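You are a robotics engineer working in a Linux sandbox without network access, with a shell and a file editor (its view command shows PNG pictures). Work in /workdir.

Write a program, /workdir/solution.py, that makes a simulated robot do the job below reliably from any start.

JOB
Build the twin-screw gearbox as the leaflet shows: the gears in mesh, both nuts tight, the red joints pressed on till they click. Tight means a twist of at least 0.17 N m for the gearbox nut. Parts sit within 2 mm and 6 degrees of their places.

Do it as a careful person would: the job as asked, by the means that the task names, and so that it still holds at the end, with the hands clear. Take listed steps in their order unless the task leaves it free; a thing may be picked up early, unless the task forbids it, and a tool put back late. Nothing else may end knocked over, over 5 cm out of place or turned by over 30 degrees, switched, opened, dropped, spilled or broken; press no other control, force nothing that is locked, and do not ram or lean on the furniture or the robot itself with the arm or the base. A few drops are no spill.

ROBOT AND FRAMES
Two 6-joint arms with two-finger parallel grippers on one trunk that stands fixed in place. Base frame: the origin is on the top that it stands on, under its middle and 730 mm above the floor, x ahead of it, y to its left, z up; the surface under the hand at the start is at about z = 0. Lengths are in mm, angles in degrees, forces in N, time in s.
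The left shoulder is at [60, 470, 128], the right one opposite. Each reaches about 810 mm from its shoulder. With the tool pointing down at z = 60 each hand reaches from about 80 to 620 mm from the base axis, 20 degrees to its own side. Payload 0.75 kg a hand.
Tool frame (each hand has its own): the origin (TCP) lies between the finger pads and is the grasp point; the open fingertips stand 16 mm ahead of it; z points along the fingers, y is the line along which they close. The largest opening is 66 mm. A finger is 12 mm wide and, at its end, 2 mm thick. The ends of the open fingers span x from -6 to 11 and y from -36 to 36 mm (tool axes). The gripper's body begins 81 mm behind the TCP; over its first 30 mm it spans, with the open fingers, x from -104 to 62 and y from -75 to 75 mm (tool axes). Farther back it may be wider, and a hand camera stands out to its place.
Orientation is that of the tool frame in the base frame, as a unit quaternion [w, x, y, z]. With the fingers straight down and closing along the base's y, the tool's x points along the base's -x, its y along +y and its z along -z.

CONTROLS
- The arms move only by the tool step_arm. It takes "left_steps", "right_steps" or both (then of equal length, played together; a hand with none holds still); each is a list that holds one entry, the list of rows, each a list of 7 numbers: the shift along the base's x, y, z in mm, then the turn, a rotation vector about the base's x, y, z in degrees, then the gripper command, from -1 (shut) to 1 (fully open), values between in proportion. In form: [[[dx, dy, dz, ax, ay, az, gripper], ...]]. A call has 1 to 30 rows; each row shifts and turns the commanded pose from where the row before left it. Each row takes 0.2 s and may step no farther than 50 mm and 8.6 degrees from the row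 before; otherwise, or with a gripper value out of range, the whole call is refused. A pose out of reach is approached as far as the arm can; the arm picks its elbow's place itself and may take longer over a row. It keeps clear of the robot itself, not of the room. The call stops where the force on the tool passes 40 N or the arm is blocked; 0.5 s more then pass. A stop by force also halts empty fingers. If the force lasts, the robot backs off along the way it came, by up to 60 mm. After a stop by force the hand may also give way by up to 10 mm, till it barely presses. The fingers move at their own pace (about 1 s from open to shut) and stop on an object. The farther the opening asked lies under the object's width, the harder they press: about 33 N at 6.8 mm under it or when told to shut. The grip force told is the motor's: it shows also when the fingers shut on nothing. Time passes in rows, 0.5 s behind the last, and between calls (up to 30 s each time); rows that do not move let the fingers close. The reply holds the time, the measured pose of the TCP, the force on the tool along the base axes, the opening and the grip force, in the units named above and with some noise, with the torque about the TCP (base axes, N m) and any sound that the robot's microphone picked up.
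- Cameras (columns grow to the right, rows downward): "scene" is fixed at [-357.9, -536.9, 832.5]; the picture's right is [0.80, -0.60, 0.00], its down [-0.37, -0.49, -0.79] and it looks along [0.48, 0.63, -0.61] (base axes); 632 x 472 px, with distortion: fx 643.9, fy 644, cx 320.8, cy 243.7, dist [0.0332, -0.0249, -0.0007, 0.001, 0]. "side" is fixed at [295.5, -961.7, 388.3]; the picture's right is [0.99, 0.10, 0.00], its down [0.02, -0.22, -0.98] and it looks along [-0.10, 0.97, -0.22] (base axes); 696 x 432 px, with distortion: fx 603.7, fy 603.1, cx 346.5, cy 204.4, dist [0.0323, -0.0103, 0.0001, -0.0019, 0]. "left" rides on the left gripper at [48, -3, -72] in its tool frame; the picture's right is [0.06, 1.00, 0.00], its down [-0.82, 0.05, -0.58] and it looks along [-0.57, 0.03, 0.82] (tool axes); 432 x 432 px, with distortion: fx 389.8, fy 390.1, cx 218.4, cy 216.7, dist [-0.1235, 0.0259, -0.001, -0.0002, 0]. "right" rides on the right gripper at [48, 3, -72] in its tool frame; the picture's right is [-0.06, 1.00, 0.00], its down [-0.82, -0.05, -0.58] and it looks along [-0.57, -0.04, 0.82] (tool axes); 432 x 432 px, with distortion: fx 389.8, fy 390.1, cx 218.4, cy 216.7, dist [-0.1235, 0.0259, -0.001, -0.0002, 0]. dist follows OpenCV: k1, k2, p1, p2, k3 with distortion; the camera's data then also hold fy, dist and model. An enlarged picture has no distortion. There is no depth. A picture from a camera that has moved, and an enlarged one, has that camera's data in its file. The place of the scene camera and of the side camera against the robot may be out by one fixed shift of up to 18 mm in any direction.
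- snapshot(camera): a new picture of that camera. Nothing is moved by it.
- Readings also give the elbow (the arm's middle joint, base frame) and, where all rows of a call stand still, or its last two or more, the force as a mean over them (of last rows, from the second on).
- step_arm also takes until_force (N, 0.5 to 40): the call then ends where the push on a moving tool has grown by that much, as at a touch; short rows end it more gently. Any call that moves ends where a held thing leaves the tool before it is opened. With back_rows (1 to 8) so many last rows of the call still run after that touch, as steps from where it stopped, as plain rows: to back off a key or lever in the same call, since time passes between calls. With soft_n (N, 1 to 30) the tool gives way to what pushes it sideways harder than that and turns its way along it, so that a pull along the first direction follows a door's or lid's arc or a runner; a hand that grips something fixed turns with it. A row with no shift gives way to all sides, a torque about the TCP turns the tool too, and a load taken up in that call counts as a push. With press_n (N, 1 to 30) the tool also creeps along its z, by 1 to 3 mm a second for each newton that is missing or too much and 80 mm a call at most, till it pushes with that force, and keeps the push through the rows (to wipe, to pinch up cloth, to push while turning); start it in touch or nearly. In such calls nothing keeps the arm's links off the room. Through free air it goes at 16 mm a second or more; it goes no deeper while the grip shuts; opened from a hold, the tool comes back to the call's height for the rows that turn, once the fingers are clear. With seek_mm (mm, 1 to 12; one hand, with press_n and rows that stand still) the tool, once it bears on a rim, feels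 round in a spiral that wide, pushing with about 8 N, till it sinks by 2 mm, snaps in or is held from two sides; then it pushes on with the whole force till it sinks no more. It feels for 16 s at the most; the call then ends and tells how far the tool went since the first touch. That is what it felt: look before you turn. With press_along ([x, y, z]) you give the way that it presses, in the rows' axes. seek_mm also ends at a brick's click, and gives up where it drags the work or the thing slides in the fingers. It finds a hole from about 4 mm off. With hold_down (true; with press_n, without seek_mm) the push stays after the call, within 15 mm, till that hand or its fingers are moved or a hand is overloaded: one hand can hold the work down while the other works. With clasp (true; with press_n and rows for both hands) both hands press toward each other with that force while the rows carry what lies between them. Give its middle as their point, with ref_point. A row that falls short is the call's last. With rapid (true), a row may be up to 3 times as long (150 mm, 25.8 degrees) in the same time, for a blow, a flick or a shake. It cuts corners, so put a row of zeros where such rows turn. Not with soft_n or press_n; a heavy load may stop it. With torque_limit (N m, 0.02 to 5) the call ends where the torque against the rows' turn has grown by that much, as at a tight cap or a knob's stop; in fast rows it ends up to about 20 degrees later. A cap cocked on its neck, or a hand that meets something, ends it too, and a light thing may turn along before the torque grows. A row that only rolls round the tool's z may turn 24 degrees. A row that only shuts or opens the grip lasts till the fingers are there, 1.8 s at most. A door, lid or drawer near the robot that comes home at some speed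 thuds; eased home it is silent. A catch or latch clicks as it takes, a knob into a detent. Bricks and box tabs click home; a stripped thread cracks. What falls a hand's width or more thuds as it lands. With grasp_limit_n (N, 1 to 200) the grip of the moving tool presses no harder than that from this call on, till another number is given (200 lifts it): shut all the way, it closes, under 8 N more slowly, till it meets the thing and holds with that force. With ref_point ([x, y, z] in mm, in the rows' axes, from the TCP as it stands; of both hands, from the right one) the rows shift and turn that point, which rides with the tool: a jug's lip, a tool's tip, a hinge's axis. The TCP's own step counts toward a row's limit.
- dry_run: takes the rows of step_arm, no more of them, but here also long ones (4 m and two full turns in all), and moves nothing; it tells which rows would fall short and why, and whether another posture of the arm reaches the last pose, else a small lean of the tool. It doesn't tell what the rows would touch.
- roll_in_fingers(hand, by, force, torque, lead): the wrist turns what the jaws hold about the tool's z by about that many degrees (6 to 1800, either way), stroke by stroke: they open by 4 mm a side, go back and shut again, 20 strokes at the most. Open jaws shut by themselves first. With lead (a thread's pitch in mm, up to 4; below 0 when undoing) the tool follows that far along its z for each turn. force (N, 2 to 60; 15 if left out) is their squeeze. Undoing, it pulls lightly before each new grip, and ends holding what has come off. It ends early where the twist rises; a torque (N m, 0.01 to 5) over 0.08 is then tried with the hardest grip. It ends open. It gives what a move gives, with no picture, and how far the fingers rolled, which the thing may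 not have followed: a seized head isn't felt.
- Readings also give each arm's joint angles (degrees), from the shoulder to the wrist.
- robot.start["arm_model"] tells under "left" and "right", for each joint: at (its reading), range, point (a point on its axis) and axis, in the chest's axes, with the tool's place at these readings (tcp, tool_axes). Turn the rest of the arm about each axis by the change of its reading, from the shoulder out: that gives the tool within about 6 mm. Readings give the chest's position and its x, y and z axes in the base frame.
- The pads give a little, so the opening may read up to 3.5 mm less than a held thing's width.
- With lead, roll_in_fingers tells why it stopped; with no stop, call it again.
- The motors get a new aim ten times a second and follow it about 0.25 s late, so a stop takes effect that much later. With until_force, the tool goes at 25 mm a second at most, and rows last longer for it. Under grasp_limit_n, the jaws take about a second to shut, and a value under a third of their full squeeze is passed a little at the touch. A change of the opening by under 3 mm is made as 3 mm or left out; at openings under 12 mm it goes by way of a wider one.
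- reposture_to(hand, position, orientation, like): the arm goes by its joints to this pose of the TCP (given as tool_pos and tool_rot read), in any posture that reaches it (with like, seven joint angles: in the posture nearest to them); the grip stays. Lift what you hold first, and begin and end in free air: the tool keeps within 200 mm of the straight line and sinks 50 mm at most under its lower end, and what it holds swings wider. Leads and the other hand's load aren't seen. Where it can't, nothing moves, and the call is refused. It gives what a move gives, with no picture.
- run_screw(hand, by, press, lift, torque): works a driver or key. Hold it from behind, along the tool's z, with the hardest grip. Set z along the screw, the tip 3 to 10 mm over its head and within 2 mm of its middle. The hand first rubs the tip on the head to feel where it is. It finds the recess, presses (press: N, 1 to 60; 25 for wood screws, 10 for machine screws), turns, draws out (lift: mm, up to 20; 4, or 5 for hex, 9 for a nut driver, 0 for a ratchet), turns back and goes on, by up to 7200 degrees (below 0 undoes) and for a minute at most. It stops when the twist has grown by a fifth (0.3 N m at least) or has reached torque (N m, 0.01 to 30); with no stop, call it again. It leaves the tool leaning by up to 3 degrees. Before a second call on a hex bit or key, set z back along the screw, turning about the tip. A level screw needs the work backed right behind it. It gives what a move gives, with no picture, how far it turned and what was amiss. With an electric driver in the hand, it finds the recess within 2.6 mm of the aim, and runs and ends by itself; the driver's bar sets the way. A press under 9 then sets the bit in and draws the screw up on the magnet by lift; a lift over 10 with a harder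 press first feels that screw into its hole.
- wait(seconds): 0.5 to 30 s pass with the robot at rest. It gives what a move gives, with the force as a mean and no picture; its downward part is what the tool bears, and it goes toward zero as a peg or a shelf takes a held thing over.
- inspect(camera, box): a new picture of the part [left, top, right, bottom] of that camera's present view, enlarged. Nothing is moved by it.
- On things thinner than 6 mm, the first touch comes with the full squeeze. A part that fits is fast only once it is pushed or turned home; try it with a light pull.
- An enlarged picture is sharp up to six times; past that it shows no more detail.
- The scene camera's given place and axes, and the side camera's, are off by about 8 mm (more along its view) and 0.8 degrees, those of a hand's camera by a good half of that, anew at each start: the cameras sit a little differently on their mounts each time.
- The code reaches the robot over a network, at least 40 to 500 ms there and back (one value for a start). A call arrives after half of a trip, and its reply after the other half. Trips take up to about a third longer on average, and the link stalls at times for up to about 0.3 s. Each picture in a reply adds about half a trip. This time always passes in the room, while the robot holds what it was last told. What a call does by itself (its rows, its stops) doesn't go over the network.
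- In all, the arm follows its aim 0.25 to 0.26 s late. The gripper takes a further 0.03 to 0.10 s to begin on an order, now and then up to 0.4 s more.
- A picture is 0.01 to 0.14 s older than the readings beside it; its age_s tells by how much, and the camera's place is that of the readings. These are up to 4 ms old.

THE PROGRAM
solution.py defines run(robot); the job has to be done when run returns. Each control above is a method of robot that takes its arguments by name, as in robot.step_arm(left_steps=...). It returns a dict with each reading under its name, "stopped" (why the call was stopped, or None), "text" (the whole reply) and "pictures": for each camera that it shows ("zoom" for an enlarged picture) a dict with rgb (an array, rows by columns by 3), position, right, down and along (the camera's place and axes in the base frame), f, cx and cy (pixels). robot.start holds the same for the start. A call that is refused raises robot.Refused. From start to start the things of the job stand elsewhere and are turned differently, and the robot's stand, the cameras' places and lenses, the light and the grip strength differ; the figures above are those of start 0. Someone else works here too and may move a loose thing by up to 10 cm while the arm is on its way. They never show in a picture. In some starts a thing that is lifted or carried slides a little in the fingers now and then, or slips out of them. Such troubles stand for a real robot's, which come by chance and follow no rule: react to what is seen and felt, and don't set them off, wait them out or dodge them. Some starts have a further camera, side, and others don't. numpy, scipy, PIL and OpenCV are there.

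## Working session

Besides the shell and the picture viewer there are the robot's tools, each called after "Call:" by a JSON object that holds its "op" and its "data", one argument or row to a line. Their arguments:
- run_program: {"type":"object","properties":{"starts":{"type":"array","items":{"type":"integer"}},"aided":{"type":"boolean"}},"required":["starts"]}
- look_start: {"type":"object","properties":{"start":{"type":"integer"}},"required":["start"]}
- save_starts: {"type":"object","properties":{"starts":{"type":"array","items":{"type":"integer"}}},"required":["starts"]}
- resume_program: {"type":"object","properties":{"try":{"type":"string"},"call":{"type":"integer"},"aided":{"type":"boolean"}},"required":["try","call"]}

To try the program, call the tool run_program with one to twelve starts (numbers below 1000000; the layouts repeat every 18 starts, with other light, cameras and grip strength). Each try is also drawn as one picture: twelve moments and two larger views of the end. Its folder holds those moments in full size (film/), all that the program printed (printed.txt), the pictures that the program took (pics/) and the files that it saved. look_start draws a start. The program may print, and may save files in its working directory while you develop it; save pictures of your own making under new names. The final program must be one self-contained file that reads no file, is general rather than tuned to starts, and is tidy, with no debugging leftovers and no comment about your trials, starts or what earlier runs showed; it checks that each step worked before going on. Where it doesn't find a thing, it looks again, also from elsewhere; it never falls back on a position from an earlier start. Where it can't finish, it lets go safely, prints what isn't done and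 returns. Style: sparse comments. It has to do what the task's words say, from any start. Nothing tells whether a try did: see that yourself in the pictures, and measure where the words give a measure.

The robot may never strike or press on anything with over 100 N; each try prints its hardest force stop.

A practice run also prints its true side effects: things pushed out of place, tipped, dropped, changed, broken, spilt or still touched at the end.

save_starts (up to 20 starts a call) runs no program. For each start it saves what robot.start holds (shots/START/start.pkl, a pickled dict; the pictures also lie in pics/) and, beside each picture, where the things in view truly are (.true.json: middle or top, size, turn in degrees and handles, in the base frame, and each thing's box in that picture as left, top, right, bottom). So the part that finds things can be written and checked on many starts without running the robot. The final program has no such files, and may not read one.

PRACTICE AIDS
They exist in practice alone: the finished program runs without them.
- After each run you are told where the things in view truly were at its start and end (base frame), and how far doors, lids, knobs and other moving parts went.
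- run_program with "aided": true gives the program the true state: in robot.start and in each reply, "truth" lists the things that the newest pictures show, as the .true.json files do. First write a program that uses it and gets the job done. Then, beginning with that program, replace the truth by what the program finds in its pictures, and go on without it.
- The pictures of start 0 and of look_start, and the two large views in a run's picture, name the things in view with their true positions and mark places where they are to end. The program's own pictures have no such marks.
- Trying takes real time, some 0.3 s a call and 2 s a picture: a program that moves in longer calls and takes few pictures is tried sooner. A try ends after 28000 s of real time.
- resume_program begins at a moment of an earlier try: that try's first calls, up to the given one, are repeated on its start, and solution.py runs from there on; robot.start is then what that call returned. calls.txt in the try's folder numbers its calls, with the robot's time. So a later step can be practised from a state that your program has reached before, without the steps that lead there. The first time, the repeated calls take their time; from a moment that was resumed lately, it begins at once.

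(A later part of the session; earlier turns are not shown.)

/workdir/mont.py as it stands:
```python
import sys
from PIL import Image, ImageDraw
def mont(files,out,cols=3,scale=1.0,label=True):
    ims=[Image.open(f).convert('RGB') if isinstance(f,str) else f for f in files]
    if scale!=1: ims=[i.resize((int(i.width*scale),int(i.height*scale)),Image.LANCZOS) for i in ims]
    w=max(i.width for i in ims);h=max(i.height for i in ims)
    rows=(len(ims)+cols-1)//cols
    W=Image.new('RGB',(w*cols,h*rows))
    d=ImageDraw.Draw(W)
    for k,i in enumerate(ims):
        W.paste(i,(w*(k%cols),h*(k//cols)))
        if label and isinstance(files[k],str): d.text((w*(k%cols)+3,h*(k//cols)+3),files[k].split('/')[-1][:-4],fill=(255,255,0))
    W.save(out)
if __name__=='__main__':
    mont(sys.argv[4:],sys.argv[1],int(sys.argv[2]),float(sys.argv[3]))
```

```bash
cd /workdir && cat src/e_table.py src/g_look.py
```

```text
# ---------------------------------------------------------------- the table and what lies on it

def colours(rgb):
    """Each pixel's redness, blueness and brightness against the green table's, as logarithms."""
    r, g, b = np.log(cv2.GaussianBlur(rgb.astype(np.float32), (0, 0), 0.8) + 8).transpose(2, 0, 1)
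    features = np.dstack([r - g, b - g, g])
    green = (2 * g - r - b > 0.14) & (g > np.log(45))
    if green.mean() < 0.03:
        return None
    return features - np.median(features[green], axis=0)


def table_mask(tint):
    return (np.hypot(tint[..., 0], tint[..., 1]) < 0.11) & (abs(tint[..., 2] + 0.1) < 0.6)


def finger_mask(view):
    mask = np.zeros(view.size[::-1], np.uint8)
    for side, (_, T) in zip(FINGERS, view.fingers):
        corners = view.project(apply(T, finger_section(side, 0) + finger_section(side, 55)))
        cv2.fillConvexPoly(mask, cv2.convexHull(corners.clip(-5000, 5000).astype(np.int32)), 1)
    return cv2.dilate(mask, np.ones((7, 7))) > 0


CELL = 5.0
GRID = np.stack(np.meshgrid(np.arange(-250, 850, CELL), np.arange(-650, 950, CELL), indexing='ij'), -1)


def from_above(view, image, height=0):
    """The image's values at the grid's cells; nan where it does not show them."""
    points = np.dstack([GRID, np.full(GRID.shape[:2], height)])
    pixels = view.project(points).astype(np.float32)
    image = np.where(finger_mask(view), np.nan, image).astype(np.float32)
    out = cv2.remap(image, pixels, None, cv2.INTER_NEAREST, borderValue=np.nan)
    return np.where(np.linalg.norm(points - view.camera[:3, 3], axis=2) < 800, out, np.nan)


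def distance_inside(mask):
    return cv2.distanceTransform(mask.astype(np.uint8), cv2.DIST_L2, 5) * CELL


def find_base(view):
    """The fit of the gearbox's base in a picture of the table, and the pose it was fitted from; or None."""
    tint = colours(view.rgb)
    if tint is None:
        return None
    covered = from_above(view, table_mask(tint), 45) == 0
    depth = cv2.GaussianBlur(distance_inside(covered), (0, 0), 2)
    found = []
    for i, j in zip(*np.nonzero((depth >= cv2.dilate(depth, np.ones((9, 9)))) & (depth > 20) & (depth < 85))):
        near = GRID[(depth > 0.6 * depth[i, j]) & (np.linalg.norm(GRID - GRID[i, j], axis=2) < 110)]
        along = np.linalg.eigh(np.cov(near.T))[1][:, 1]
        guess = shift(*near.mean(0), 0) @ turn(Z, wrap(heading(along) - 90, 180))
        seen = fit([view], [Body(BASE, guess)], spread((22, 22, 18), (3, 3, 7)), about=apply(guess, (0, 0, 45)), tries=24)
        if seen.count > 90:
            found.append((seen, guess))
    best = max(found, key=lambda f: f[0].score, default=None)
    return best if best and best[0].score > 0.5 else None


def disc(radius):
    return cv2.getStructuringElement(cv2.MORPH_ELLIPSE, (2 * int(radius) + 1,) * 2)


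def spot_parts(view, tint):
    """(merit, kind, place) for each patch that has a part's colour and size and lies on the table."""
    table, free = table_mask(tint), ~finger_mask(view)
    free[:3], free[-3:], free[:, :3], free[:, -3:] = False, False, False, False
    tints, scale = np.r_[[kind.tint for kind in KINDS], OTHER_TINTS], np.array([1, 1, 0.2], np.float32)
    nearest = np.argmin([(((tint - t) * scale) ** 2).sum(2) for t in tints], 0)
    nearest[nearest == KINDS.index(NUT)] = KINDS.index(LARGE_GEAR)
    spots = []
    for mask in [~table] + [~table & (nearest == k) for k in range(len(KINDS))]:
        mask = cv2.morphologyEx(cv2.morphologyEx(np.uint8(mask & free), cv2.MORPH_OPEN, disc(1)), cv2.MORPH_CLOSE, disc(2))
        count, labels, stats, centres = cv2.connectedComponentsWithStats(mask)
        for label in range(1, count):
            eye, (left, top, wide, high, area) = view.camera[:3, 3], stats[label]
            mm = norm(view.on_plane(centres[label], 12) - eye) / view.f
            if not 130 < area * mm ** 2 < 11000 or mm * view.f > 650:
                continue
            window = np.s_[max(top - 25, 0):top + high + 25, max(left - 25, 0):left + wide + 25]
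            blob = np.uint8(labels[window] == label)
            around = cv2.dilate(blob, disc(3 + 7 / mm)) > cv2.dilate(blob, disc(1 + 3 / mm))
            whole = free[window][cv2.dilate(blob, disc(2)) > 0].all()
            misses = np.linalg.norm((np.median(tint[window][blob > 0], 0) - tints) * scale, axis=1)
            misses[:len(KINDS)] += [0.12 * np.log(area * mm ** 2 / kind.area) ** 2 * (kind is not BAR) for kind in KINDS]
            bare = (table & free)[window][around].mean()
            if misses.argmin() < len(KINDS) and misses.min() < 0.25:
                kind = KINDS[misses.argmin()]
                if 0.33 < area * mm ** 2 / kind.area < 2.6 and (bare > 0.25 if kind is BAR else bare > 0.45 and whole):
                    place = view.on_plane(centres[label], min(0.7 * kind.height, 22) + 12 * (kind is BAR))
                    spots.append((bare * (1 - 3 * misses.min()) * (1 if whole else 0.3), kind, place * (1, 1, 0)))
    kept = []
    for spot in sorted(spots, key=lambda spot: -spot[0]):
        if all(norm(spot[2] - other[2]) > (100 if spot[1] is other[1] is BAR else min(other[1].radius, 24) + 4) for other in kept):
            kept.append(spot)
    return kept


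class Part:
    """A loose part: its pose on the table, or while it is carried its hold, the pose in the tool frame."""

    def __init__(self, kind, place, merit):
        self.kind, self.merit, self.hold = kind, merit, None
        self.pose = shift(place) @ kind.rests[0]

    @property
    def place(self):
        return apply(self.pose, self.kind.middle) * (1, 1, 0)

    @property
    def body(self):
        return Body(self.kind.shape, self.pose)


def footprint(points, margin):
    mask = np.zeros(GRID.shape[:2], np.uint8)
    cv2.fillConvexPoly(mask, cv2.convexHull(np.int32(np.rint((points[:, :2] - GRID[0, 0]) / CELL))[:, ::-1].copy()), 1)
    return distance_inside(mask == 0) <= margin


def cells(points):
    return tuple(np.rint((points[..., :2] - GRID[0, 0]) / CELL).clip(0, np.array(GRID.shape[:2]) - 1).astype(int).T)


class Scene:
    """What is known of the table: the base with the parts built in, the loose parts, and where it is bare."""

    def __init__(self):
        self.base, self.mounted, self.parts = None, [], []
        self.bare, self.gaps = np.zeros(GRID.shape[:2], bool), {}
        self.walls = np.array([[-190, -600], [640, 555.0]])    # corners of the space known to be free of walls

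    def assembly(self, base=None):
        base = self.base if base is None else base
        return [] if base is None else [Body(BASE, base)] + [Body(kind.shape, base @ T) for kind, T in self.mounted]

    def take_in(self, view):
        tint = colours(view.rgb)
        if tint is None:
            return
        bare = from_above(view, cv2.erode(np.uint8(table_mask(tint)), disc(1))) == 1
        bare = cv2.morphologyEx(np.uint8(bare), cv2.MORPH_OPEN, disc(1)) > 0
        self.bare |= bare
        self.gaps = {}
        wide = distance_inside(self.bare) > 25
        if wide.any():
            self.walls[1, 1] = max(self.walls[1, 1], GRID[wide][:, 1].max() + 10)
        unmatched = list(self.parts)
        for merit, kind, place in spot_parts(view, tint):
            if (abs(apply(inv(self.base), place)[:2]) < (36, 104)).all() or norm(place) < 70:
                continue
            twins = [part for part in unmatched if part.kind is kind and norm(part.place - place) < 1.2 * kind.radius + 15]
            if twins:
                part = min(twins, key=lambda part: norm(part.place - place))
                unmatched.remove(part)
                if merit > 0.6 * part.merit:
                    part.pose = shift(place - part.place) @ part.pose
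                part.merit = max(part.merit, merit)
            else:
                self.parts.append(Part(kind, place, merit))
        gone = distance_inside(bare)
        self.parts = [part for part in self.parts if part not in unmatched or gone[cells(part.place)] < 12]

    def take_away(self, part):
        self.parts.remove(part)
        if part.kind is not BAR:
            self.bare |= footprint(apply(part.pose, part.kind.corners), 6)
        self.gaps = {}

    def gap_maps(self, spare):
        """For each cell how far it is to the nearest low thing and to the nearest tall thing, the base aside."""
        if spare not in self.gaps:
            free = self.bare | footprint(apply(self.base, box_corners((-40, -108, 0), (40, 108, 0))), 15)
            if spare:
                free |= footprint(apply(spare.pose, spare.kind.corners), 12 + 0.2 * spare.kind.height)
            low = distance_inside(~free)
            self.gaps[spare] = distance_inside(free) - CELL / 2, (distance_inside(low < 42) - 42).clip(0)
        return self.gaps[spare]

    def distance(self, points, spare=None):
        """How far the points are from everything but the table and the spare part."""
        gap = np.minimum(points[:, :2] - self.walls[0], self.walls[1] - points[:, :2]).min(1)
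        for shape, T in self.assembly() + [part.body for part in self.parts if part is not spare and part.merit > 0.5]:
            near = np.linalg.norm(points - T[:3, 3], axis=1) < (230 if shape in (BASE, BAR.shape) else 140)
            if near.any():
                gap[near] = np.minimum(gap[near], shape.distance(apply(inv(T), points[near])))
        if self.bare.any():
            (low, tall), cell, z = self.gap_maps(spare), cells(points), points[:, 2]
            gap = np.minimum(gap, np.maximum(low[cell], z - 22))
            gap = np.minimum(gap, np.maximum(tall[cell] + 0.4 * (z - 110).clip(0), z - 265))
        return gap


# ---------------------------------------------------------------- finding things

SEARCH = GRID[::4, ::4].reshape(-1, 2)
SEARCH = np.pad(SEARCH[((SEARCH > (-130, -330)) & (SEARCH < (660, 720))).all(1)], ((0, 0), (0, 1)))
IN_REACH = ((SEARCH[:, :2] > (-60, -250)) & (SEARCH[:, :2] < (570, 610))).all(1)


def outline_box(T, kind, margin):
    corners = apply(T, kind.corners)
    return np.vstack([corners + margin * way for way in (*np.eye(3), *-np.eye(3))])


def stands(T):
    return abs(T[2, 2]) > 0.97


def fit_part(views, kind, start, modes, others=()):
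    """The score and the pose of a part near a starting pose; its teeth may stand in any way."""
    about, phases, found = apply(start, kind.middle), [0], []
    if 0 < kind.period < 90:
        modes, phases = np.c_[modes, spread(0, (0, 0, kind.period / 6), start)], (0, -1, 1)
    for phase in phases:
        T = start @ turn(Z, phase * kind.period / 3)
        seen = fit(views, [Body(kind.shape, T)], modes, others, about, tries=6)
        found.append((seen.score * (seen.count > 40), seen.motion @ T))
    return max(found, key=lambda f: f[0])


class Finder(Planner):
    """Calibrates the arms on the base, and finds the loose parts with the hands' cameras."""

    def __init__(self, robot):
        super().__init__(Scene())
        self.left, self.right = self.arms = [Arm(robot, name) for name in ('left', 'right')]
        self.working, self.outlooks = self.right, []
        self.unseen = np.ones(len(SEARCH))

    def go(self, arm, posture):
        """Takes an arm to a posture once the other one is out of its way."""
        if self.working is not arm:
            self.park(self.working)
            self.working = arm
        self.travel(arm, posture)

    def covered(self, arm, q):
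        camera = arm.chain(q)[0] @ arm.mount
        ahead = apply(inv(camera), SEARCH)
        inside = (abs(ahead[:, :2]) < ahead[:, 2:] * (0.38, 0.5)).all(1) & (ahead[:, 2] < 560)
        to_base = inv(self.scene.base)
        inside[inside] = ~BASE.hides(apply(to_base, SEARCH[inside]), apply(to_base, camera[:3, 3]), 8)
        return inside

    def sight_base(self, arm, view):
        centre = apply(self.scene.base, (0, 0, PLATE))
        seen = fit([view], self.scene.assembly(), arm.doubt(centre), about=centre, tries=24)
        if seen.score > 0.55 and seen.count > 80:
            arm.learn(seen, centre)
            return True
        return False

    def glance(self, arm):
        """Takes a whole picture and notes what it shows."""
        picture = arm.picture()
        view = arm.view(picture, arm.q, arm.width)
        if self.sight_base(arm, view):
            view = arm.view(picture, arm.q, arm.width)
        self.scene.take_in(view)
        self.unseen[self.covered(arm, arm.q)] *= 0.1

    def first_sight(self, arm):
        """Looks down on the table till the arm's camera shows the base."""
        mounted, place = False, None
        for target in ((290, 130, 0), (290, 20, 0), (260, 240, 0), (380, 130, 0), (200, 80, 0), (300, -90, 0)):
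            if self.scene.base is not None:
                target = self.scene.base[:3, 3] - 100 * Y
            best = self.viewpoint(arm, np.array(target), 430, place)
            if best:
                self.go(arm, best[1])
                place = apply(arm.tool, arm.mount[:3, 3])
                mounted = mounted or arm.find_mount()
                found = mounted and find_base(arm.look())
                if found:
                    return found
        raise Failed(f'the {arm.name} camera does not show the base')

    def calibrate(self, arm):
        seen, guess = self.first_sight(arm)
        found, scene = seen.motion @ guess, self.scene
        if scene.base is None:
            scene.base = shift(*found[:2, 3], 0) @ turn(Z, heading(found[:3, 0]))
        found = found @ turn(Z, 180 * (found[:3, 0] @ scene.base[:3, 0] < 0))
        arm.learn(seen._replace(motion=found @ inv(scene.base)), apply(found, (0, 0, 45)))
        centre, shots = apply(scene.base, (0, 0, PLATE)), []
        for yaw, tilt, distance in ((0, 0, 260), (-50, 10, 220), (-110, -5, 210), (-20, -20, 230), (30, 15, 210), (70, -10, 230), (120, 5, 220)):
            turns = [(more, tool_turn(heading(centre - arm.shoulder) + yaw, tilt - more)) for more in (0, 15, 30)]
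            best = self.best_posture(arm, [(more / 8, self.aimed(arm, centre, distance, T), None) for more, T in turns], 30)
            if best and best[0] < 8:
                self.go(arm, best[1])
                shots.append((arm.picture(), arm.q, arm.width))
                self.sight_base(arm, arm.view(*shots[-1]))
        if arm is self.left:
            scene.base = arm.anchor() @ scene.base
        for x, y, yaw, tilt in itertools.product(range(-40, 600, 100), range(-260, 660, 100), (0, 90, 180, 270), (25, 0)):
            target = np.array([x, y, 0])
            q = arm.joints_for(self.aimed(arm, target, 400, tool_turn(heading(target - arm.shoulder) + yaw, tilt)))
            if q is not None and q[1] > -32 and q[2] > 25 and abs(q[5]) < 125:
                self.outlooks.append((arm, q, self.covered(arm, q) * (1 if tilt else 0.7)))
        return shots

    def explore(self, interest, least):
        """Looks from where most of the interesting places that are not yet seen come into view."""
        def gain(outlook):
            arm, q, covered = outlook
            return covered @ (interest * self.unseen) * (1 if arm is self.working else 0.3) / (1 + abs(q - arm.q).max() / 400)
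        for outlook in sorted(self.outlooks, key=gain, reverse=True):
            arm, q, covered = outlook
            if covered @ (interest * self.unseen) > least and self.room(arm, [q])[0] > 15:
                self.outlooks = [other for other in self.outlooks if other is not outlook]
                self.go(arm, q)
                self.glance(arm)
                return True
        return False

    def survey(self):
        shots = [(arm, shot) for arm in self.arms for shot in self.calibrate(arm)]
        while self.explore(IN_REACH, 45):
            pass
        for arm, shot in shots:
            self.scene.take_in(arm.view(*shot))

    def refit(self, view, kind, start, mm, degrees):
        """Fits a part that rests on the table."""
        modes = spread((mm, mm, 2), (1, 1, 0 if stands(start) and kind is not BAR else degrees))
        if not stands(start):
            modes = np.c_[modes, spread(0, 3, start)[:, :2]]
        return fit_part([view], kind, start, modes, self.scene.assembly())

    def examine(self, arm, part):
        """Finds in a close picture how the part rests; returns whether it is there."""
        kind, best = part.kind, (0, None)
        view = arm.look(part.place + box_corners((-1, -1, 0), (1, 1, 1)) * (*[max(kind.radius, kind.height / 2) + 8] * 2, kind.height))
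        for rest in kind.rests:
            if best[0] > 0.55 and not stands(rest):
                continue
            for yaw in [0] if stands(rest) and kind is not BAR else range(0, 180 if kind.two_way else 360, 20):
                found = self.refit(view, kind, shift(part.place) @ turn(Z, yaw) @ rest, 6 + kind.radius / 4, 9)
                best = max(best, found, key=lambda f: f[0])
        if best[0] < (0.45 if part.merit > 0.5 else 0.58):
            return False
        part.pose, part.merit, self.scene.gaps = best[1], 1.0, {}
        return True

    def arm_for(self, place):
        return self.left if norm((place - self.left.shoulder)[:2]) < max(620, norm((place - self.right.shoulder)[:2])) else self.right

    def locate(self, part):
        """Has a close look at a part, if need be from two sides; returns whether it is there."""
        place = None
        for _ in range(2):
            arm = self.arm_for(part.place)
            best = self.viewpoint(arm, part.place, 330 if part.kind is BAR else 220, place, 30 if part.kind is BAR else 0)
            if best:
                self.go(arm, best[1])
                place = apply(arm.tool, arm.mount[:3, 3])
                self.glance(arm)
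                if part not in self.scene.parts:
                    return False
                if self.examine(arm, part):
                    return True
        self.scene.parts.remove(part)
        return False

    def find(self, kind, near):
        """A loose part of that kind with its pose; the search spreads from a place where one may be."""
        self.unseen[:] = 1
        for _ in range(24):
            parts = [part for part in self.scene.parts if part.kind is kind]
            part = max(parts, key=lambda part: min(part.merit, 0.6) - norm(part.place - near) / 3000, default=None)
            interest = np.exp(-0.5 * (np.linalg.norm(SEARCH - near, axis=1) / 110) ** 2) + 0.02 + 0.03 * IN_REACH
            if part and (part.merit > 0.5 or interest @ self.unseen < 0.4 * interest.sum()):
                if self.locate(part):
                    return part
                near = part.place if part.merit > 0.5 else near
            elif not self.explore(interest, 0):
                break
        raise Failed(f'no {kind.name} was found')
```

```bash
cd /workdir && cat src/h_handle.py src/i_build.py dbg.py mk.sh exp3.py exp4.py logs.py
```

```text
# ---------------------------------------------------------------- picking up and putting down

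REACH_IN = 3.0    # how far the fingertips go beyond the middle of the contact
OPENING = 15.0    # how much wider than a part the fingers open


class Lost(Failed):
    """The part is no longer in the fingers, or not where it was seen."""


def nominal_hold(arm, kind, lean):
    """A part's pose in the tool frame; with the part upright the tool is tilted by lean."""
    pad = -arm.errors[18] if kind is NUT else PAD
    return shift(pad, 0, TIP - REACH_IN) @ turn(Y, -lean) @ inv(DOWN) @ shift(0, 0, -kind.grip)


def spins(kind):
    step = kind.period or 15
    return np.arange(0, 359, step)


def tilt_of(T):
    return angle_between(T[:3, 2], -Z)


def rolled_level(T):
    """A lying part's pose, turned about its own axis till its y is level and its x points down."""
    side = unit(np.cross(Z, T[:3, 2]))
    return pose(np.c_[np.cross(side, T[:3, 2]), side, T[:3, 2]], T[:3, 3])


class Handler(Finder):
    """Picks parts up, and moves them on the table."""

    def grasp_poses(self, part):
        """The part's pose, turned in each of the ways in which the fingers can close across it."""
        kind = part.kind
        if stands(part.pose):
            T = aligned(part.pose, Z * np.sign(part.pose[2, 2]))
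            T = shift(apply(part.pose, kind.middle) - apply(T, kind.middle)) @ T
            return [T @ turn(Z, spin) for spin in spins(kind)]
        poses = [rolled_level(part.pose)]
        if kind.two_way:
            poses.append(rolled_level(part.pose @ turn(Y, 180, kind.middle)))
        return [T @ turn(Z, spin) for T in poses for spin in (0, 180)]

    def best_grasp(self, arm, part, lean):
        hold, choices = nominal_hold(arm, part.kind, lean), []
        for P in self.grasp_poses(part):
            T = P @ inv(hold)
            if tilt_of(T) < 52:
                choices.append((tilt_of(T) / 12 + 20 * self.blind(arm, shift(25 * Z) @ T, part.place), T, P))
        return self.best_posture(arm, choices, 8, width=part.kind.width + OPENING, spare=part)

    def holding(self, arm):
        return -4 < arm.width - arm.load.kind.width < 2

    def fit_hold(self, arm, views, mm=1.5, degrees=4):
        """Finds how the part sits in the fingers; returns whether the pictures show it."""
        part, tool = arm.load, arm.tool
        contact = apply(tool, (PAD, 0, TIP - REACH_IN))
        start = tool @ part.hold
        modes = transfer(apply(start, part.kind.middle) - contact) @ spread((mm, 0.4, mm), (1, degrees, 1), tool)
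        score, T = fit_part(views, part.kind, start, modes)
        if score > 0.42:
            part.hold = inv(tool) @ T
        return score > 0.42

    def check_hold(self, arm, views=None):
        if not self.holding(arm):
            raise Lost(f'the {arm.load.kind.name} is not in the fingers')
        if views is not None and self.fit_hold(arm, views):
            return
        views = [arm.look(outline_box(arm.tool @ arm.load.hold, arm.load.kind, 6))]
        if not self.fit_hold(arm, views) and not self.fit_hold(arm, views, 4, 12):
            raise Failed(f'the {arm.load.kind.name} does not show in the fingers')

    def pick(self, arm, part, lean, grasp):
        kind, (_, q, start) = part.kind, grasp
        hold = nominal_hold(arm, kind, lean)
        rise = shift(0, 0, apply(start, kind.corners)[:, 2].max() - apply(start, (0, 0, kind.grip))[2] + 18)
        above = arm.joints_for(rise @ start @ inv(hold), q)
        if above is None:
            raise Failed(f'there is no way down to the {kind.name}')
        arm.grip = opening_command(kind.width + OPENING)
        self.go(arm, above)
        score, T = self.refit(arm.look(outline_box(start, kind, 8)), kind, start, 3, 4)
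        if score < 0.42:
            raise Lost(f'the {kind.name} is not where it was')
        part.pose = T
        start = min(self.grasp_poses(part), key=lambda P: norm(difference(P, start)))
        target = start @ inv(hold)
        if norm(difference(target, arm.tool)[:2]) > 3:
            arm.move_to(rise @ target)
        arm.move_to(target, 1.2)
        arm.set_opening(0)
        part.hold = inv(arm.tool) @ start
        part.hold = shift(0, -apply(part.hold, (0, 0, kind.grip))[1], 0) @ part.hold
        arm.load = part
        if not self.holding(arm):
            self.let_go(arm)
            raise Failed(f'the fingers missed the {kind.name}')
        self.scene.take_away(part)
        arm.move_to(shift(0, 0, 22) @ arm.tool)
        self.check_hold(arm)

    def let_go(self, arm, gap=9):
        """Opens the fingers and draws them up clear of the part."""
        part, arm.load = arm.load, None
        part.pose = arm.tool @ part.hold
        arm.set_opening(max(part.kind.width + gap, 16))
        rise = apply(part.pose, part.kind.corners)[:, 2].max() - apply(arm.tool, (PAD, 0, TIP))[2] + 14
        arm.move_to(shift(0, 0, rise) @ arm.tool)


# ---------------------------------------------------------------- building

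# seat: the part's pose on the base; entry: how far above it the part meets its pin or hole
Step = namedtuple('Step', 'kind seat entry')


def leaflet():
    def pair(kind, y, z, entry, yaws=(0, 0)):
        return [Step(kind, shift(0, side * y, z) @ turn(Z, yaw), entry) for side, yaw in zip((-1, 1), yaws)]
    return [*pair(BUSH, HOLES, 67, 7), *pair(LARGE_GEAR, HOLES, 68, 14, (LARGE_GEAR.period / 2, 0)),
            *pair(SMALL_GEAR, PINS, 82, 17, (SMALL_GEAR.period / 2, 0)), *pair(SLEEVE, STUDS, PLATE, 48.2),
            Step(BAR, shift(0, 0, 102) @ turn(Z, 90), 30), *pair(NUT, STUDS, 110, 12.2),
            *pair(BUSH, HOLES, 103, 29), *pair(JOINT, HOLES, 120, 12)]


class Builder(Handler):
    def best_seating(self, step, hold):
        arm, choices = self.left, []
        for spin in spins(step.kind):
            seat = step.seat @ turn(Z, spin)
            T = self.scene.base @ seat @ inv(hold)
            inward = -T[:3, 0] @ self.scene.base[:3, 1] * -np.sign(seat[1, 3])
            choices.append((tilt_of(T) / 6 - inward, T, seat))
        return self.best_posture(arm, choices, 8, width=step.kind.width + 9, loaded=False)

    def sight_seat(self, arm, seat, base, first):
        """Looks at the held part and the base together; returns the base's pose as the hand sees it."""
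        part, place = arm.load, apply(base @ seat, np.zeros(3))
        views = [arm.look()] if first or part.kind is BAR else []
        if part.kind is not BAR:
            views.append(arm.look(np.r_[outline_box(arm.tool @ part.hold, part.kind, 4), place + box_corners((-15, -15, 5), (15, 15, 15))]))
        self.check_hold(arm, views if part.kind is BAR else views[-1:])
        modes = arm.doubt(place) if first else spread(0.4, 0.1)
        seen = fit(views, self.scene.assembly(base), modes, [Body(part.kind.shape, arm.tool @ part.hold)], place, tries=12)
        if seen.score < 0.45 or seen.count < 60:
            if first:
                raise Failed('the base does not show')
            return base
        return seen.motion @ base

    def insert(self, step):
        arm, part = self.left, self.left.load
        best = self.best_seating(step, part.hold)
        if not best:
            raise Failed(f'the {step.kind.name} cannot be brought to its place')
        _, q, seat = best
        base = self.scene.base

        def tool_at(height):
            return base @ shift(0, 0, height) @ seat @ inv(part.hold)

        def error():
            return difference(inv(base) @ arm.tool @ part.hold, seat)

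        self.go(arm, arm.joints_for(tool_at(step.entry + 16), q))
        base = self.sight_seat(arm, seat, base, True)
        say('hover', error(), 'base', difference(base @ seat, self.scene.base @ seat), 'hold', difference(part.hold, nominal_hold(arm, part.kind, 0)))
        arm.move_to(tool_at(step.entry + 3))
        base = self.sight_seat(arm, seat, base, False)
        for _ in range(6):
            say(' near', error() - (0, 0, step.entry, 0, 0, 0))
            if norm(error()[:2]) < 0.4:
                break
            arm.move_to(tool_at(max(step.entry + 1.5, error()[2])))
        arm.send(arm.commands_for(arm.line_to(tool_at(step.entry - 5), 2))[0])
        say(' down', error() - (0, 0, step.entry, 0, 0, 0), arm.force)
        if error()[2] > step.entry - 2:
            arm.read(arm.robot.step_arm(left_steps=[[[0] * 6 + [arm.grip]] * 2], press_n=6, seek_mm=3, press_along=[0, 0, -1]))
            say(' seek', error() - (0, 0, step.entry, 0, 0, 0), arm.force, arm.reply['stopped'], arm.reply['text'][:600])
            arm.command = arm.q + arm.play
        arm.send(arm.commands_for(arm.line_to(tool_at(-2), 4))[0])
        say(' seat', error(), arm.force, arm.width)
        arm.play = arm.command - arm.q
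        self.let_go(arm)
        place = base @ seat
        view = arm.look(outline_box(place, step.kind, 10))
        score, T = fit_part([view], step.kind, place, spread((1, 1, 3), (2, 2, 0.5)), self.scene.assembly(base))
        say(' placed', score, difference(T, place))
        self.scene.mounted.append((step.kind, step.seat))

    def fetch(self, step):
        arm = self.left
        part = self.find(step.kind, arm.shoulder * (1, 1, 0) + (200, -200, 0))
        plans = []
        for lean in (0, 10, -10, 20, -20, 30, -30):
            grasp = self.best_grasp(arm, part, lean)
            seating = grasp and self.best_seating(step, nominal_hold(arm, part.kind, lean))
            if seating:
                plans.append((grasp[0] + seating[0], lean, grasp))
        if not plans:
            raise Failed('no grasp')
        cost, lean, grasp = min(plans, key=lambda plan: plan[0])
        say(step.kind.name, part.place, 'lean', lean, 'cost', cost, grasp[1])
        self.pick(arm, part, lean, grasp)



# ======== development wrapper
import pickle, sys, time, traceback, os
from PIL import Image
np.set_printoptions(precision=2, suppress=True, linewidth=200)
FITS, MOVES, _fit, _send = [], [], fit, Arm.send
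def _who(n=2):
    f = sys._getframe(n); out = []
    while f and len(out) < 3 and f.f_code.co_name != 'run':
        out.append(f.f_code.co_name); f = f.f_back
    return '<'.join(out)
def _names():
    return {id(BASE): 'base', **{id(k.shape): k.name for k in KINDS}, **{id(s): 'finger' for s in FINGERS.values()}}
PICS = {}
def fit(views, bodies, modes, others=(), about=None, tries=8):
    r = _fit(views, bodies, modes, others, about, tries)
    N = _names(); pack = lambda bs, M=np.eye(4): [(N.get(id(s), '?'), M @ T) for s, T in bs]
    for v in views:
        if not hasattr(v, 'n'):
            v.n = len(PICS); PICS[v.n] = dict(jpg=cv2.imencode('.png', v.rgb)[1], f=v.f, c=v.centre, camera=v.camera, fingers=[T for _, T in v.fingers], call=CALLS[0])
    FITS.append(dict(who=_who(), views=[v.n for v in views], bodies=pack(bodies, r.motion), start=pack(bodies), others=pack(others), score=r.score, count=r.count, modes=modes, about=about))
    return r
def _dsend(self, commands, stride=36, **o):
    q0, c0 = self.q, self.command
    r = _send(self, commands, stride, **o)
    MOVES.append(dict(arm=self.name, who=_who(), q0=q0, c0=c0, commands=commands, q=self.q, stopped=r, force=self.force, o=o, call=CALLS[0]))
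    return r
Arm.send = _dsend
CALLS = [0]
class Counting:
    def __init__(self, robot): self._r = robot; self.start = robot.start; self.Refused = robot.Refused
    def __getattr__(self, n):
        def call(**k):
            CALLS[0] += 1
            r = getattr(self._r, n)(**k); self.clock = r.get("clock", 0) or getattr(self, "clock_", 0); return r
        return call
def say(*a): print('[%d]' % CALLS[0], *[round(float(x), 2) if isinstance(x, (float, np.floating)) else x for x in a], flush=True)
_main = experiment if 'experiment' in globals() else run
EXTRA = {}
def run(robot):
    robot = Counting(robot)
    try: _main(robot)
    except BaseException: traceback.print_exc(limit=-6, file=sys.stdout)
    pickle.dump(dict(fits=FITS, moves=MOVES, pics=PICS, **EXTRA), open('log.pkl', 'wb'))
    print('calls', CALLS[0], 'clock', robot.clock, 'cpu %.0f' % time.process_time())
#!/bin/sh
cat src/*.py "$@" > solution.py
python3 -c "import ast;ast.parse(open('solution.py').read())"
def experiment(robot):
    B=Builder(robot);B.survey()
    for step in leaflet()[:9]:
        B.fetch(step);B.insert(step)
    B.park(B.left)
import re
def experiment(robot):
    rng=np.random.default_rng(1);out=[];a=Arm(robot,'left');T0=pose(DOWN[:3,:3],a.tool[:3,3]+(0,0,4));first=True
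    while len(out)<260:
        mast=len(out)%2;T=tool_turn(rng.uniform(0,360),rng.choice([0,0,0,15,-15,30,-30]));z=rng.choice([25,25,40,80,150,250]);
        if mast:
            c=np.array([-.3*(z+60)*(z>50),0,z]);d=apply(turn(Z,rng.uniform(-25,110)),X)
            p=[c+d*r for r in np.linspace(250,26,29)]
        else:
            c=np.array([60,470,z]);d=apply(turn(Z,rng.uniform(-130,20)),X);p=[c+d*r for r in np.linspace(260,64,29)]
        qs=[a.joints_for(shift(x)@T) for x in p]
        if qs[0] is None or abs(qs[0][5])>130 or qs[12] is None: continue
        rows=[[*difference(shift(p[0])@T,T0),1]]+[[*(y-x),0,0,0,1] for x,y in zip(p,p[1:])]
        r=robot.dry_run(left_steps=[np.array(rows).tolist()]);t=r['text']
        if first: print(r.keys());first=False
        out.append((mast,[shift(x)@T for x in p],qs,t))
    EXTRA['dry']=out
    for o in out[:6]: print(o[3][:300])
    r=robot.step_arm(left_steps=[[[0,0,0,0,0,0,1]]]);print(r.keys())
from dev import *
SH={'base':BASE,**{k.name:k.shape for k in KINDS}}
class Log:
    def __init__(s,run):
        s.d=pickle.load(open(glob.glob(f'/workdir/runs/{run}/log.pkl')[0],'rb'));s.fits=s.d['fits'];s.moves=s.d['moves'];s.c={}
    def view(s,n):
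        if n not in s.c:
            p=s.d['pics'][n];s.c[n]=View(dict(rgb=cv2.imdecode(p['jpg'],1),f=p['f'],cx=p['c'][0],cy=p['c'][1]),p['camera'],[Body(f,T) for f,T in zip(FINGERS.values(),p['fingers'])]);s.c[n].n=n
        return s.c[n]
    def bodies(s,bs): return [Body(SH[n],T) for n,T in bs if n in SH]
    def call(s,f): return s.d['pics'][f['views'][0]]['call']
    def draw(s,f,scale=1,k=0,im=None,col=(255,0,255)):
        return overlay(s.view(f['views'][k]),s.bodies(f['bodies']),s.bodies(f['others']),scale,'' if im else '%d %s %s %.2f n%d'%(s.d['pics'][f['views'][k]]['call'],f['who'][:22],f['bodies'][0][0],f['score'],f['count']),col,im)
    def best(s,test=lambda f:True):
        b={}
        for f in s.fits:
            key=(tuple(f['views']),f['bodies'][0][0])
            if test(f) and (key not in b or f['score']>b[key]['score']): b[key]=f
        return list(b.values())
    def calls(s,lo,hi,scale=1):
        ims={}
        for f in s.best():
            for k,n in enumerate(f['views']):
                if lo<=s.d['pics'][n]['call']<=hi:
                    ims[n]=s.draw(f,scale,k,ims.get(n),(0,255,255) if n in ims else (255,0,255))
        return [ims[n] for n in sorted(ims)]
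def sheet(ims,cols=4,out='/tmp/m.png',scale=1):
    ims=[np.array(i) for i in ims];h=max(i.shape[0] for i in ims);w=max(i.shape[1] for i in ims)
    ims=[np.pad(i,((0,h-i.shape[0]),(0,w-i.shape[1]),(0,0))) for i in ims]
    cols=min(cols,len(ims))
    while len(ims)%cols: ims.append(ims[0]*0)
    M=Image.fromarray(np.vstack([np.hstack(ims[i:i+cols]) for i in range(0,len(ims),cols)]))
    (M if scale==1 else M.resize((int(M.width*scale),int(M.height*scale)),Image.LANCZOS)).save(out)
if __name__=='__main__':
    a=sys.argv;sheet(Log(a[1]).calls(int(a[2]),int(a[3])),int(a[4]) if len(a)>4 else 4,scale=float(a[5]) if len(a)>5 else 1)
```

View /workdir/start0/pics/000_scene.png

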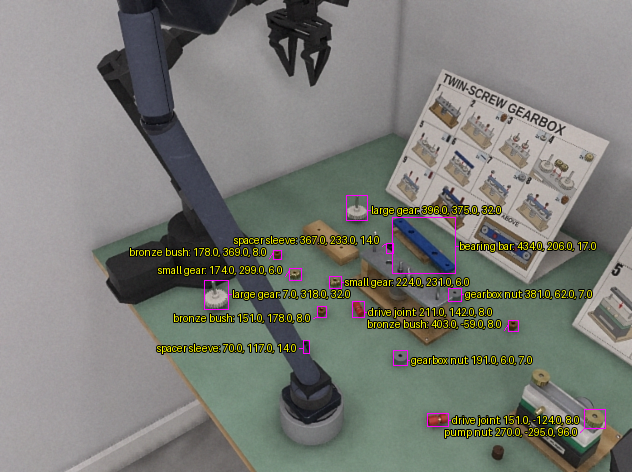

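```bash
cd /workdir && cat runs/014_start0/printed.txt | cut -c1-600; cat t_sag.py; cat dev.py; ls runs
```

```text
dict_keys(['stopped', 'text', 'every row is in reach', 'pictures'])
every row is in reach
left hand would fall short: row 20, 21, 22, 23, 24, 25, 26, 27, 28, 29 (row 20: the arm would meet the robot's body; short by 4.0 mm and 0.0 degrees; no clear posture reaches the last pose from here)
left hand would fall short: row 20, 21, 22, 23, 24, 25, 26, 27, 28, 29 (row 20: the arm would meet the robot's body; short by 10.0 mm and 0.0 degrees; no clear posture reaches the last pose from here)
left hand would fall short: row 17, 18, 19, 20, 21, 22, 23, 24, 25, 26, 27, 28, 29 (row 17: the arm would meet the robot's body; short by 7.0 mm and 0.0 degrees; no clear posture reaches the last pose from here; it does with the tool turned by [-14.0, -24.0, -11.0] degrees about the base axes)
left hand would fall short: row 14, 15, 16, 17, 18, 19, 20, 21, 22, 23, 24, 25, 26, 27, 28, 29 (row 14: the arm would meet the robot's body; short by 7.0 mm and 0.0 degrees; no clear posture reaches the last pose from here)
left hand would fall short: row 1, 2, 3, 4, 5, 6, 7, 8, 9, 10, 11, 12, 13, 14, 15, 16, 17, 18, 19, 20, 21, 22, 23, 24, 25, 26, 27, 28, 29 (row 1: joint 6 at its end (1 is at the shoulder); short by 145.0 mm and 28.0 degrees; no clear posture reaches the last pose from here)
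dict_keys(['stopped', 'text', 'clock', 'left_tool_pos', 'left_tool_rot', 'left_contact_force', 'left_mean force', 'left_ft_torque', 'left_gripper_width', 'left_finger_force', 'left_joint angles', 'left_elbow', 'right_tool_pos', 'right_tool_rot', 'right_contact_force', 'right_mean force', 'right_ft_torque', 'right_gripper_width', 'right_finger_force', 'right_joint angles', 'right_elbow', "left joints allow a turn about the tool's z of", 'chest position', 'chest axes', 'pictures'])
calls 261 clock 106.2 cpu 24
from logs import *
from scipy.optimize import least_squares
class R: pass
for run,s in (('010_start0',0),('010_start6',6),('010_start10',10),('011_start10',10)):
  L=Log(run);r=R();r.start=pickle.load(open(f'shots/{s}/start.pkl','rb'))
  for name in ('left',):
    a=Arm(r,name);K=a.linkage;T=K.chain(a.q)[0];T0=T.copy();D=[]
    ms=[m for m in L.moves if m['arm']==name and (run[:3]=='010' or m['call']<112)]
    for m,nx in zip(ms,ms[1:]):
        A,B=K.chain(m['c0'])[0],K.chain(m['commands'][-1])[0]
        T=pose(B[:3,:3]@A[:3,:3].T@T[:3,:3],T[:3,3]+B[:3,3]-A[:3,3])
        way=np.array([m['c0'],*m['commands']]);d=np.diff(way,axis=0);sg=np.zeros(6)
        for x in d: sg=np.where(abs(x)>1.5,np.sign(x),sg)
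        c=solve_joints(K.chain,T,m['q'])
        if c is not None and m['q'][2]>30: D.append((c,nx['q0'],sg,np.linalg.inv(joint_twists(*K.chain(c))),T))
    def feats(q):
        T,ax,pt=K.chain(q);tip=apply(T,(0,0,-100))
        return np.array([np.cross(ax,p-pt)[:,2]/300 for p in (tip,pt[2],pt[4])])
    F=np.array([feats(d[1]) for d in D]);E=np.array([d[0]-d[1] for d in D]);S=np.array([d[2] for d in D])
    def res(x):
        b=np.array([d[3]@np.r_[x[:3],d[4][:3,:3]@x[3:6]] for d in D])
        sag=F[:,0]*np.r_[0,x[6:10],0];sag[:,1]+=x[10]*F[:,1,1]
        return np.r_[((E+b-sag-S*x[11:17])*(S!=0)).ravel(),x[:3]*.03]
    o=least_squares(res,np.zeros(17),loss='soft_l1',f_scale=.3);x=o.x;e=res(x)[:-3].reshape(-1,6)
    print(run,name,len(D),'p0',x[:3],'r0',x[3:6],'start tilt',difference(inv(T0)@pose(DOWN[:3,:3],T0[:3,3]),np.eye(4))[3:],'\n  sag',x[6:11],'band',x[11:],'\n  rms',np.sqrt((e**2).sum(0)/(S!=0).sum(0)))
import glob,pickle,os,sys,json,__main__
for _f in sorted(glob.glob('/workdir/src/*.py')): exec(compile(open(_f).read(),_f,'exec'))
from PIL import Image
from mont import mont
np.set_printoptions(precision=2,suppress=True,linewidth=200)
def cam_pose(p):
    l,_,r=np.linalg.svd(np.c_[p['right'],p['down'],p['along']]);return pose(l@r,p['position'])
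def tool_pose(r,h):
    w,x,y,z=r[h+'_tool_rot'];return pose(Rotation.from_quat([x,y,z,w]).as_matrix(),r[h+'_tool_pos'])
def undist(p,k=.92):
    if 'dist' not in p: return p
    K=np.array([[p['f'],0,p['cx']],[0,p['fy'],p['cy']],[0,0,1]]);N=np.array([[p['f']*k,0,p['cx']],[0,p['f']*k,p['cy']],[0,0,1]])
    m=cv2.initUndistortRectifyMap(K,p['dist'],None,N,p['rgb'].shape[1::-1],cv2.CV_32FC1)
    q={a:b for a,b in p.items() if a!='dist'};q['f']=p['f']*k;q['rgb']=cv2.remap(p['rgb'],*m,cv2.INTER_CUBIC,borderMode=cv2.BORDER_REPLICATE);return q
def overlay(v,bodies,others=(),s=1,text='',col=(255,0,255),im=None):
    im=cv2.resize(v.rgb,None,fx=s,fy=s,interpolation=cv2.INTER_CUBIC) if im is None else np.array(im)
    if bodies:
        P,_=v.outline(bodies,others)
        for u in ((v.project(P)+.5)*s-.5).round().astype(int): im[u[1],u[0]]=col
    if text: cv2.putText(im,text,(3,12),cv2.FONT_HERSHEY_SIMPLEX,.4,(255,255,0),1)
    return Image.fromarray(im)
def refine(make,p0,sd,cases,iters=6,sig=(3,2,1.4,1,1,.7)):
    Shape.frozen={}
    """cases: dicts views, T, modes, arg, others. make(p,arg)->list of Body in frame T. Joint LS of shape params and poses."""
    keys=list(sd);p=dict(p0);k=len(keys)
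    for c in cases: c.setdefault('a',np.zeros(c['modes'].shape[1]))
    for s in sig:
        A=np.diag([1/sd[q]**2 for q in keys]);b=np.array([(p0[q]-p[q])/sd[q]**2 for q in keys]);keep=[];sc=[]
        for c in cases:
            T=moved(c['T'],c['modes']@c['a']);m=c['modes'].shape[1];H=np.zeros((k+m,k+m));g=np.zeros(k+m)
            B=lambda p:[Body(sh,T@t) for sh,t in make(p,c.get('arg'))]
            for v in c['views']:
                P,Tn=v.outline(B(p),c.get('others',()))
                if len(P)<5: continue
                u,n,rate=v.linearise(P,Tn,T[:3,3]);off,w=v.match(u,n,s);sc.append(w.mean())
                cols=[]
                for q in keys:
                    e=sd[q]*.01;al=np.vstack([np.c_[apply(t,x[0]),x[1]@t[:3,:3].T] for sh,t in B({**p,q:p[q]+e}) for x in [sh.edges(apply(inv(t),v.camera[:3,3]),v.f/4)]])
                    d,i=cKDTree(np.c_[al[:,:3],al[:,3:]*3]).query(np.c_[P,Tn*3]);x=((v.project(al[i,:3])-u)*n).sum(1);cols.append(x/e*(abs(x)<1.5))
                J=np.c_[np.array(cols).T,np.einsum('ni,nij->nj',n,rate)@c['modes']]
                H+=(J.T*w)@J/(4*s*s);g+=(J.T*w)@off/(4*s*s)
            Hm=np.linalg.inv(H[k:,k:]+np.eye(m));gm=g[k:]-c['a']
            A+=H[:k,:k]-H[:k,k:]@Hm@H[k:,:k];b+=g[:k]-H[:k,k:]@Hm@gm;keep.append((Hm,gm,H[k:,:k]))
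        d=np.linalg.solve(A,b)
        for q,x in zip(keys,d): p[q]+=x
        for c,(Hm,gm,C) in zip(cases,keep): c['a']=c['a']+Hm@(gm-C@d)
    for c in cases: c['fit']=moved(c['T'],c['modes']@c['a'])
    print({q:'%.3f+-%.3f'%(p[q],e) for q,e in zip(keys,np.sqrt(np.diag(np.linalg.inv(A))))},'score %.2f'%np.mean(sc))
    return p
for _n in ("View","Body","Shape"): globals()[_n].__module__="dev"
002_start0
003_start0
004_start0
005_start0
006_start0
007_start0
007_start1
007_start7
007_start9
008_start0
008_start1
008_start16
008_start8
009_start1
009_start10
009_start12
009_start16
009_start6
010_start0
010_start10
010_start6
011_start0
011_start10
012_start0
013_start10
014_start0
```

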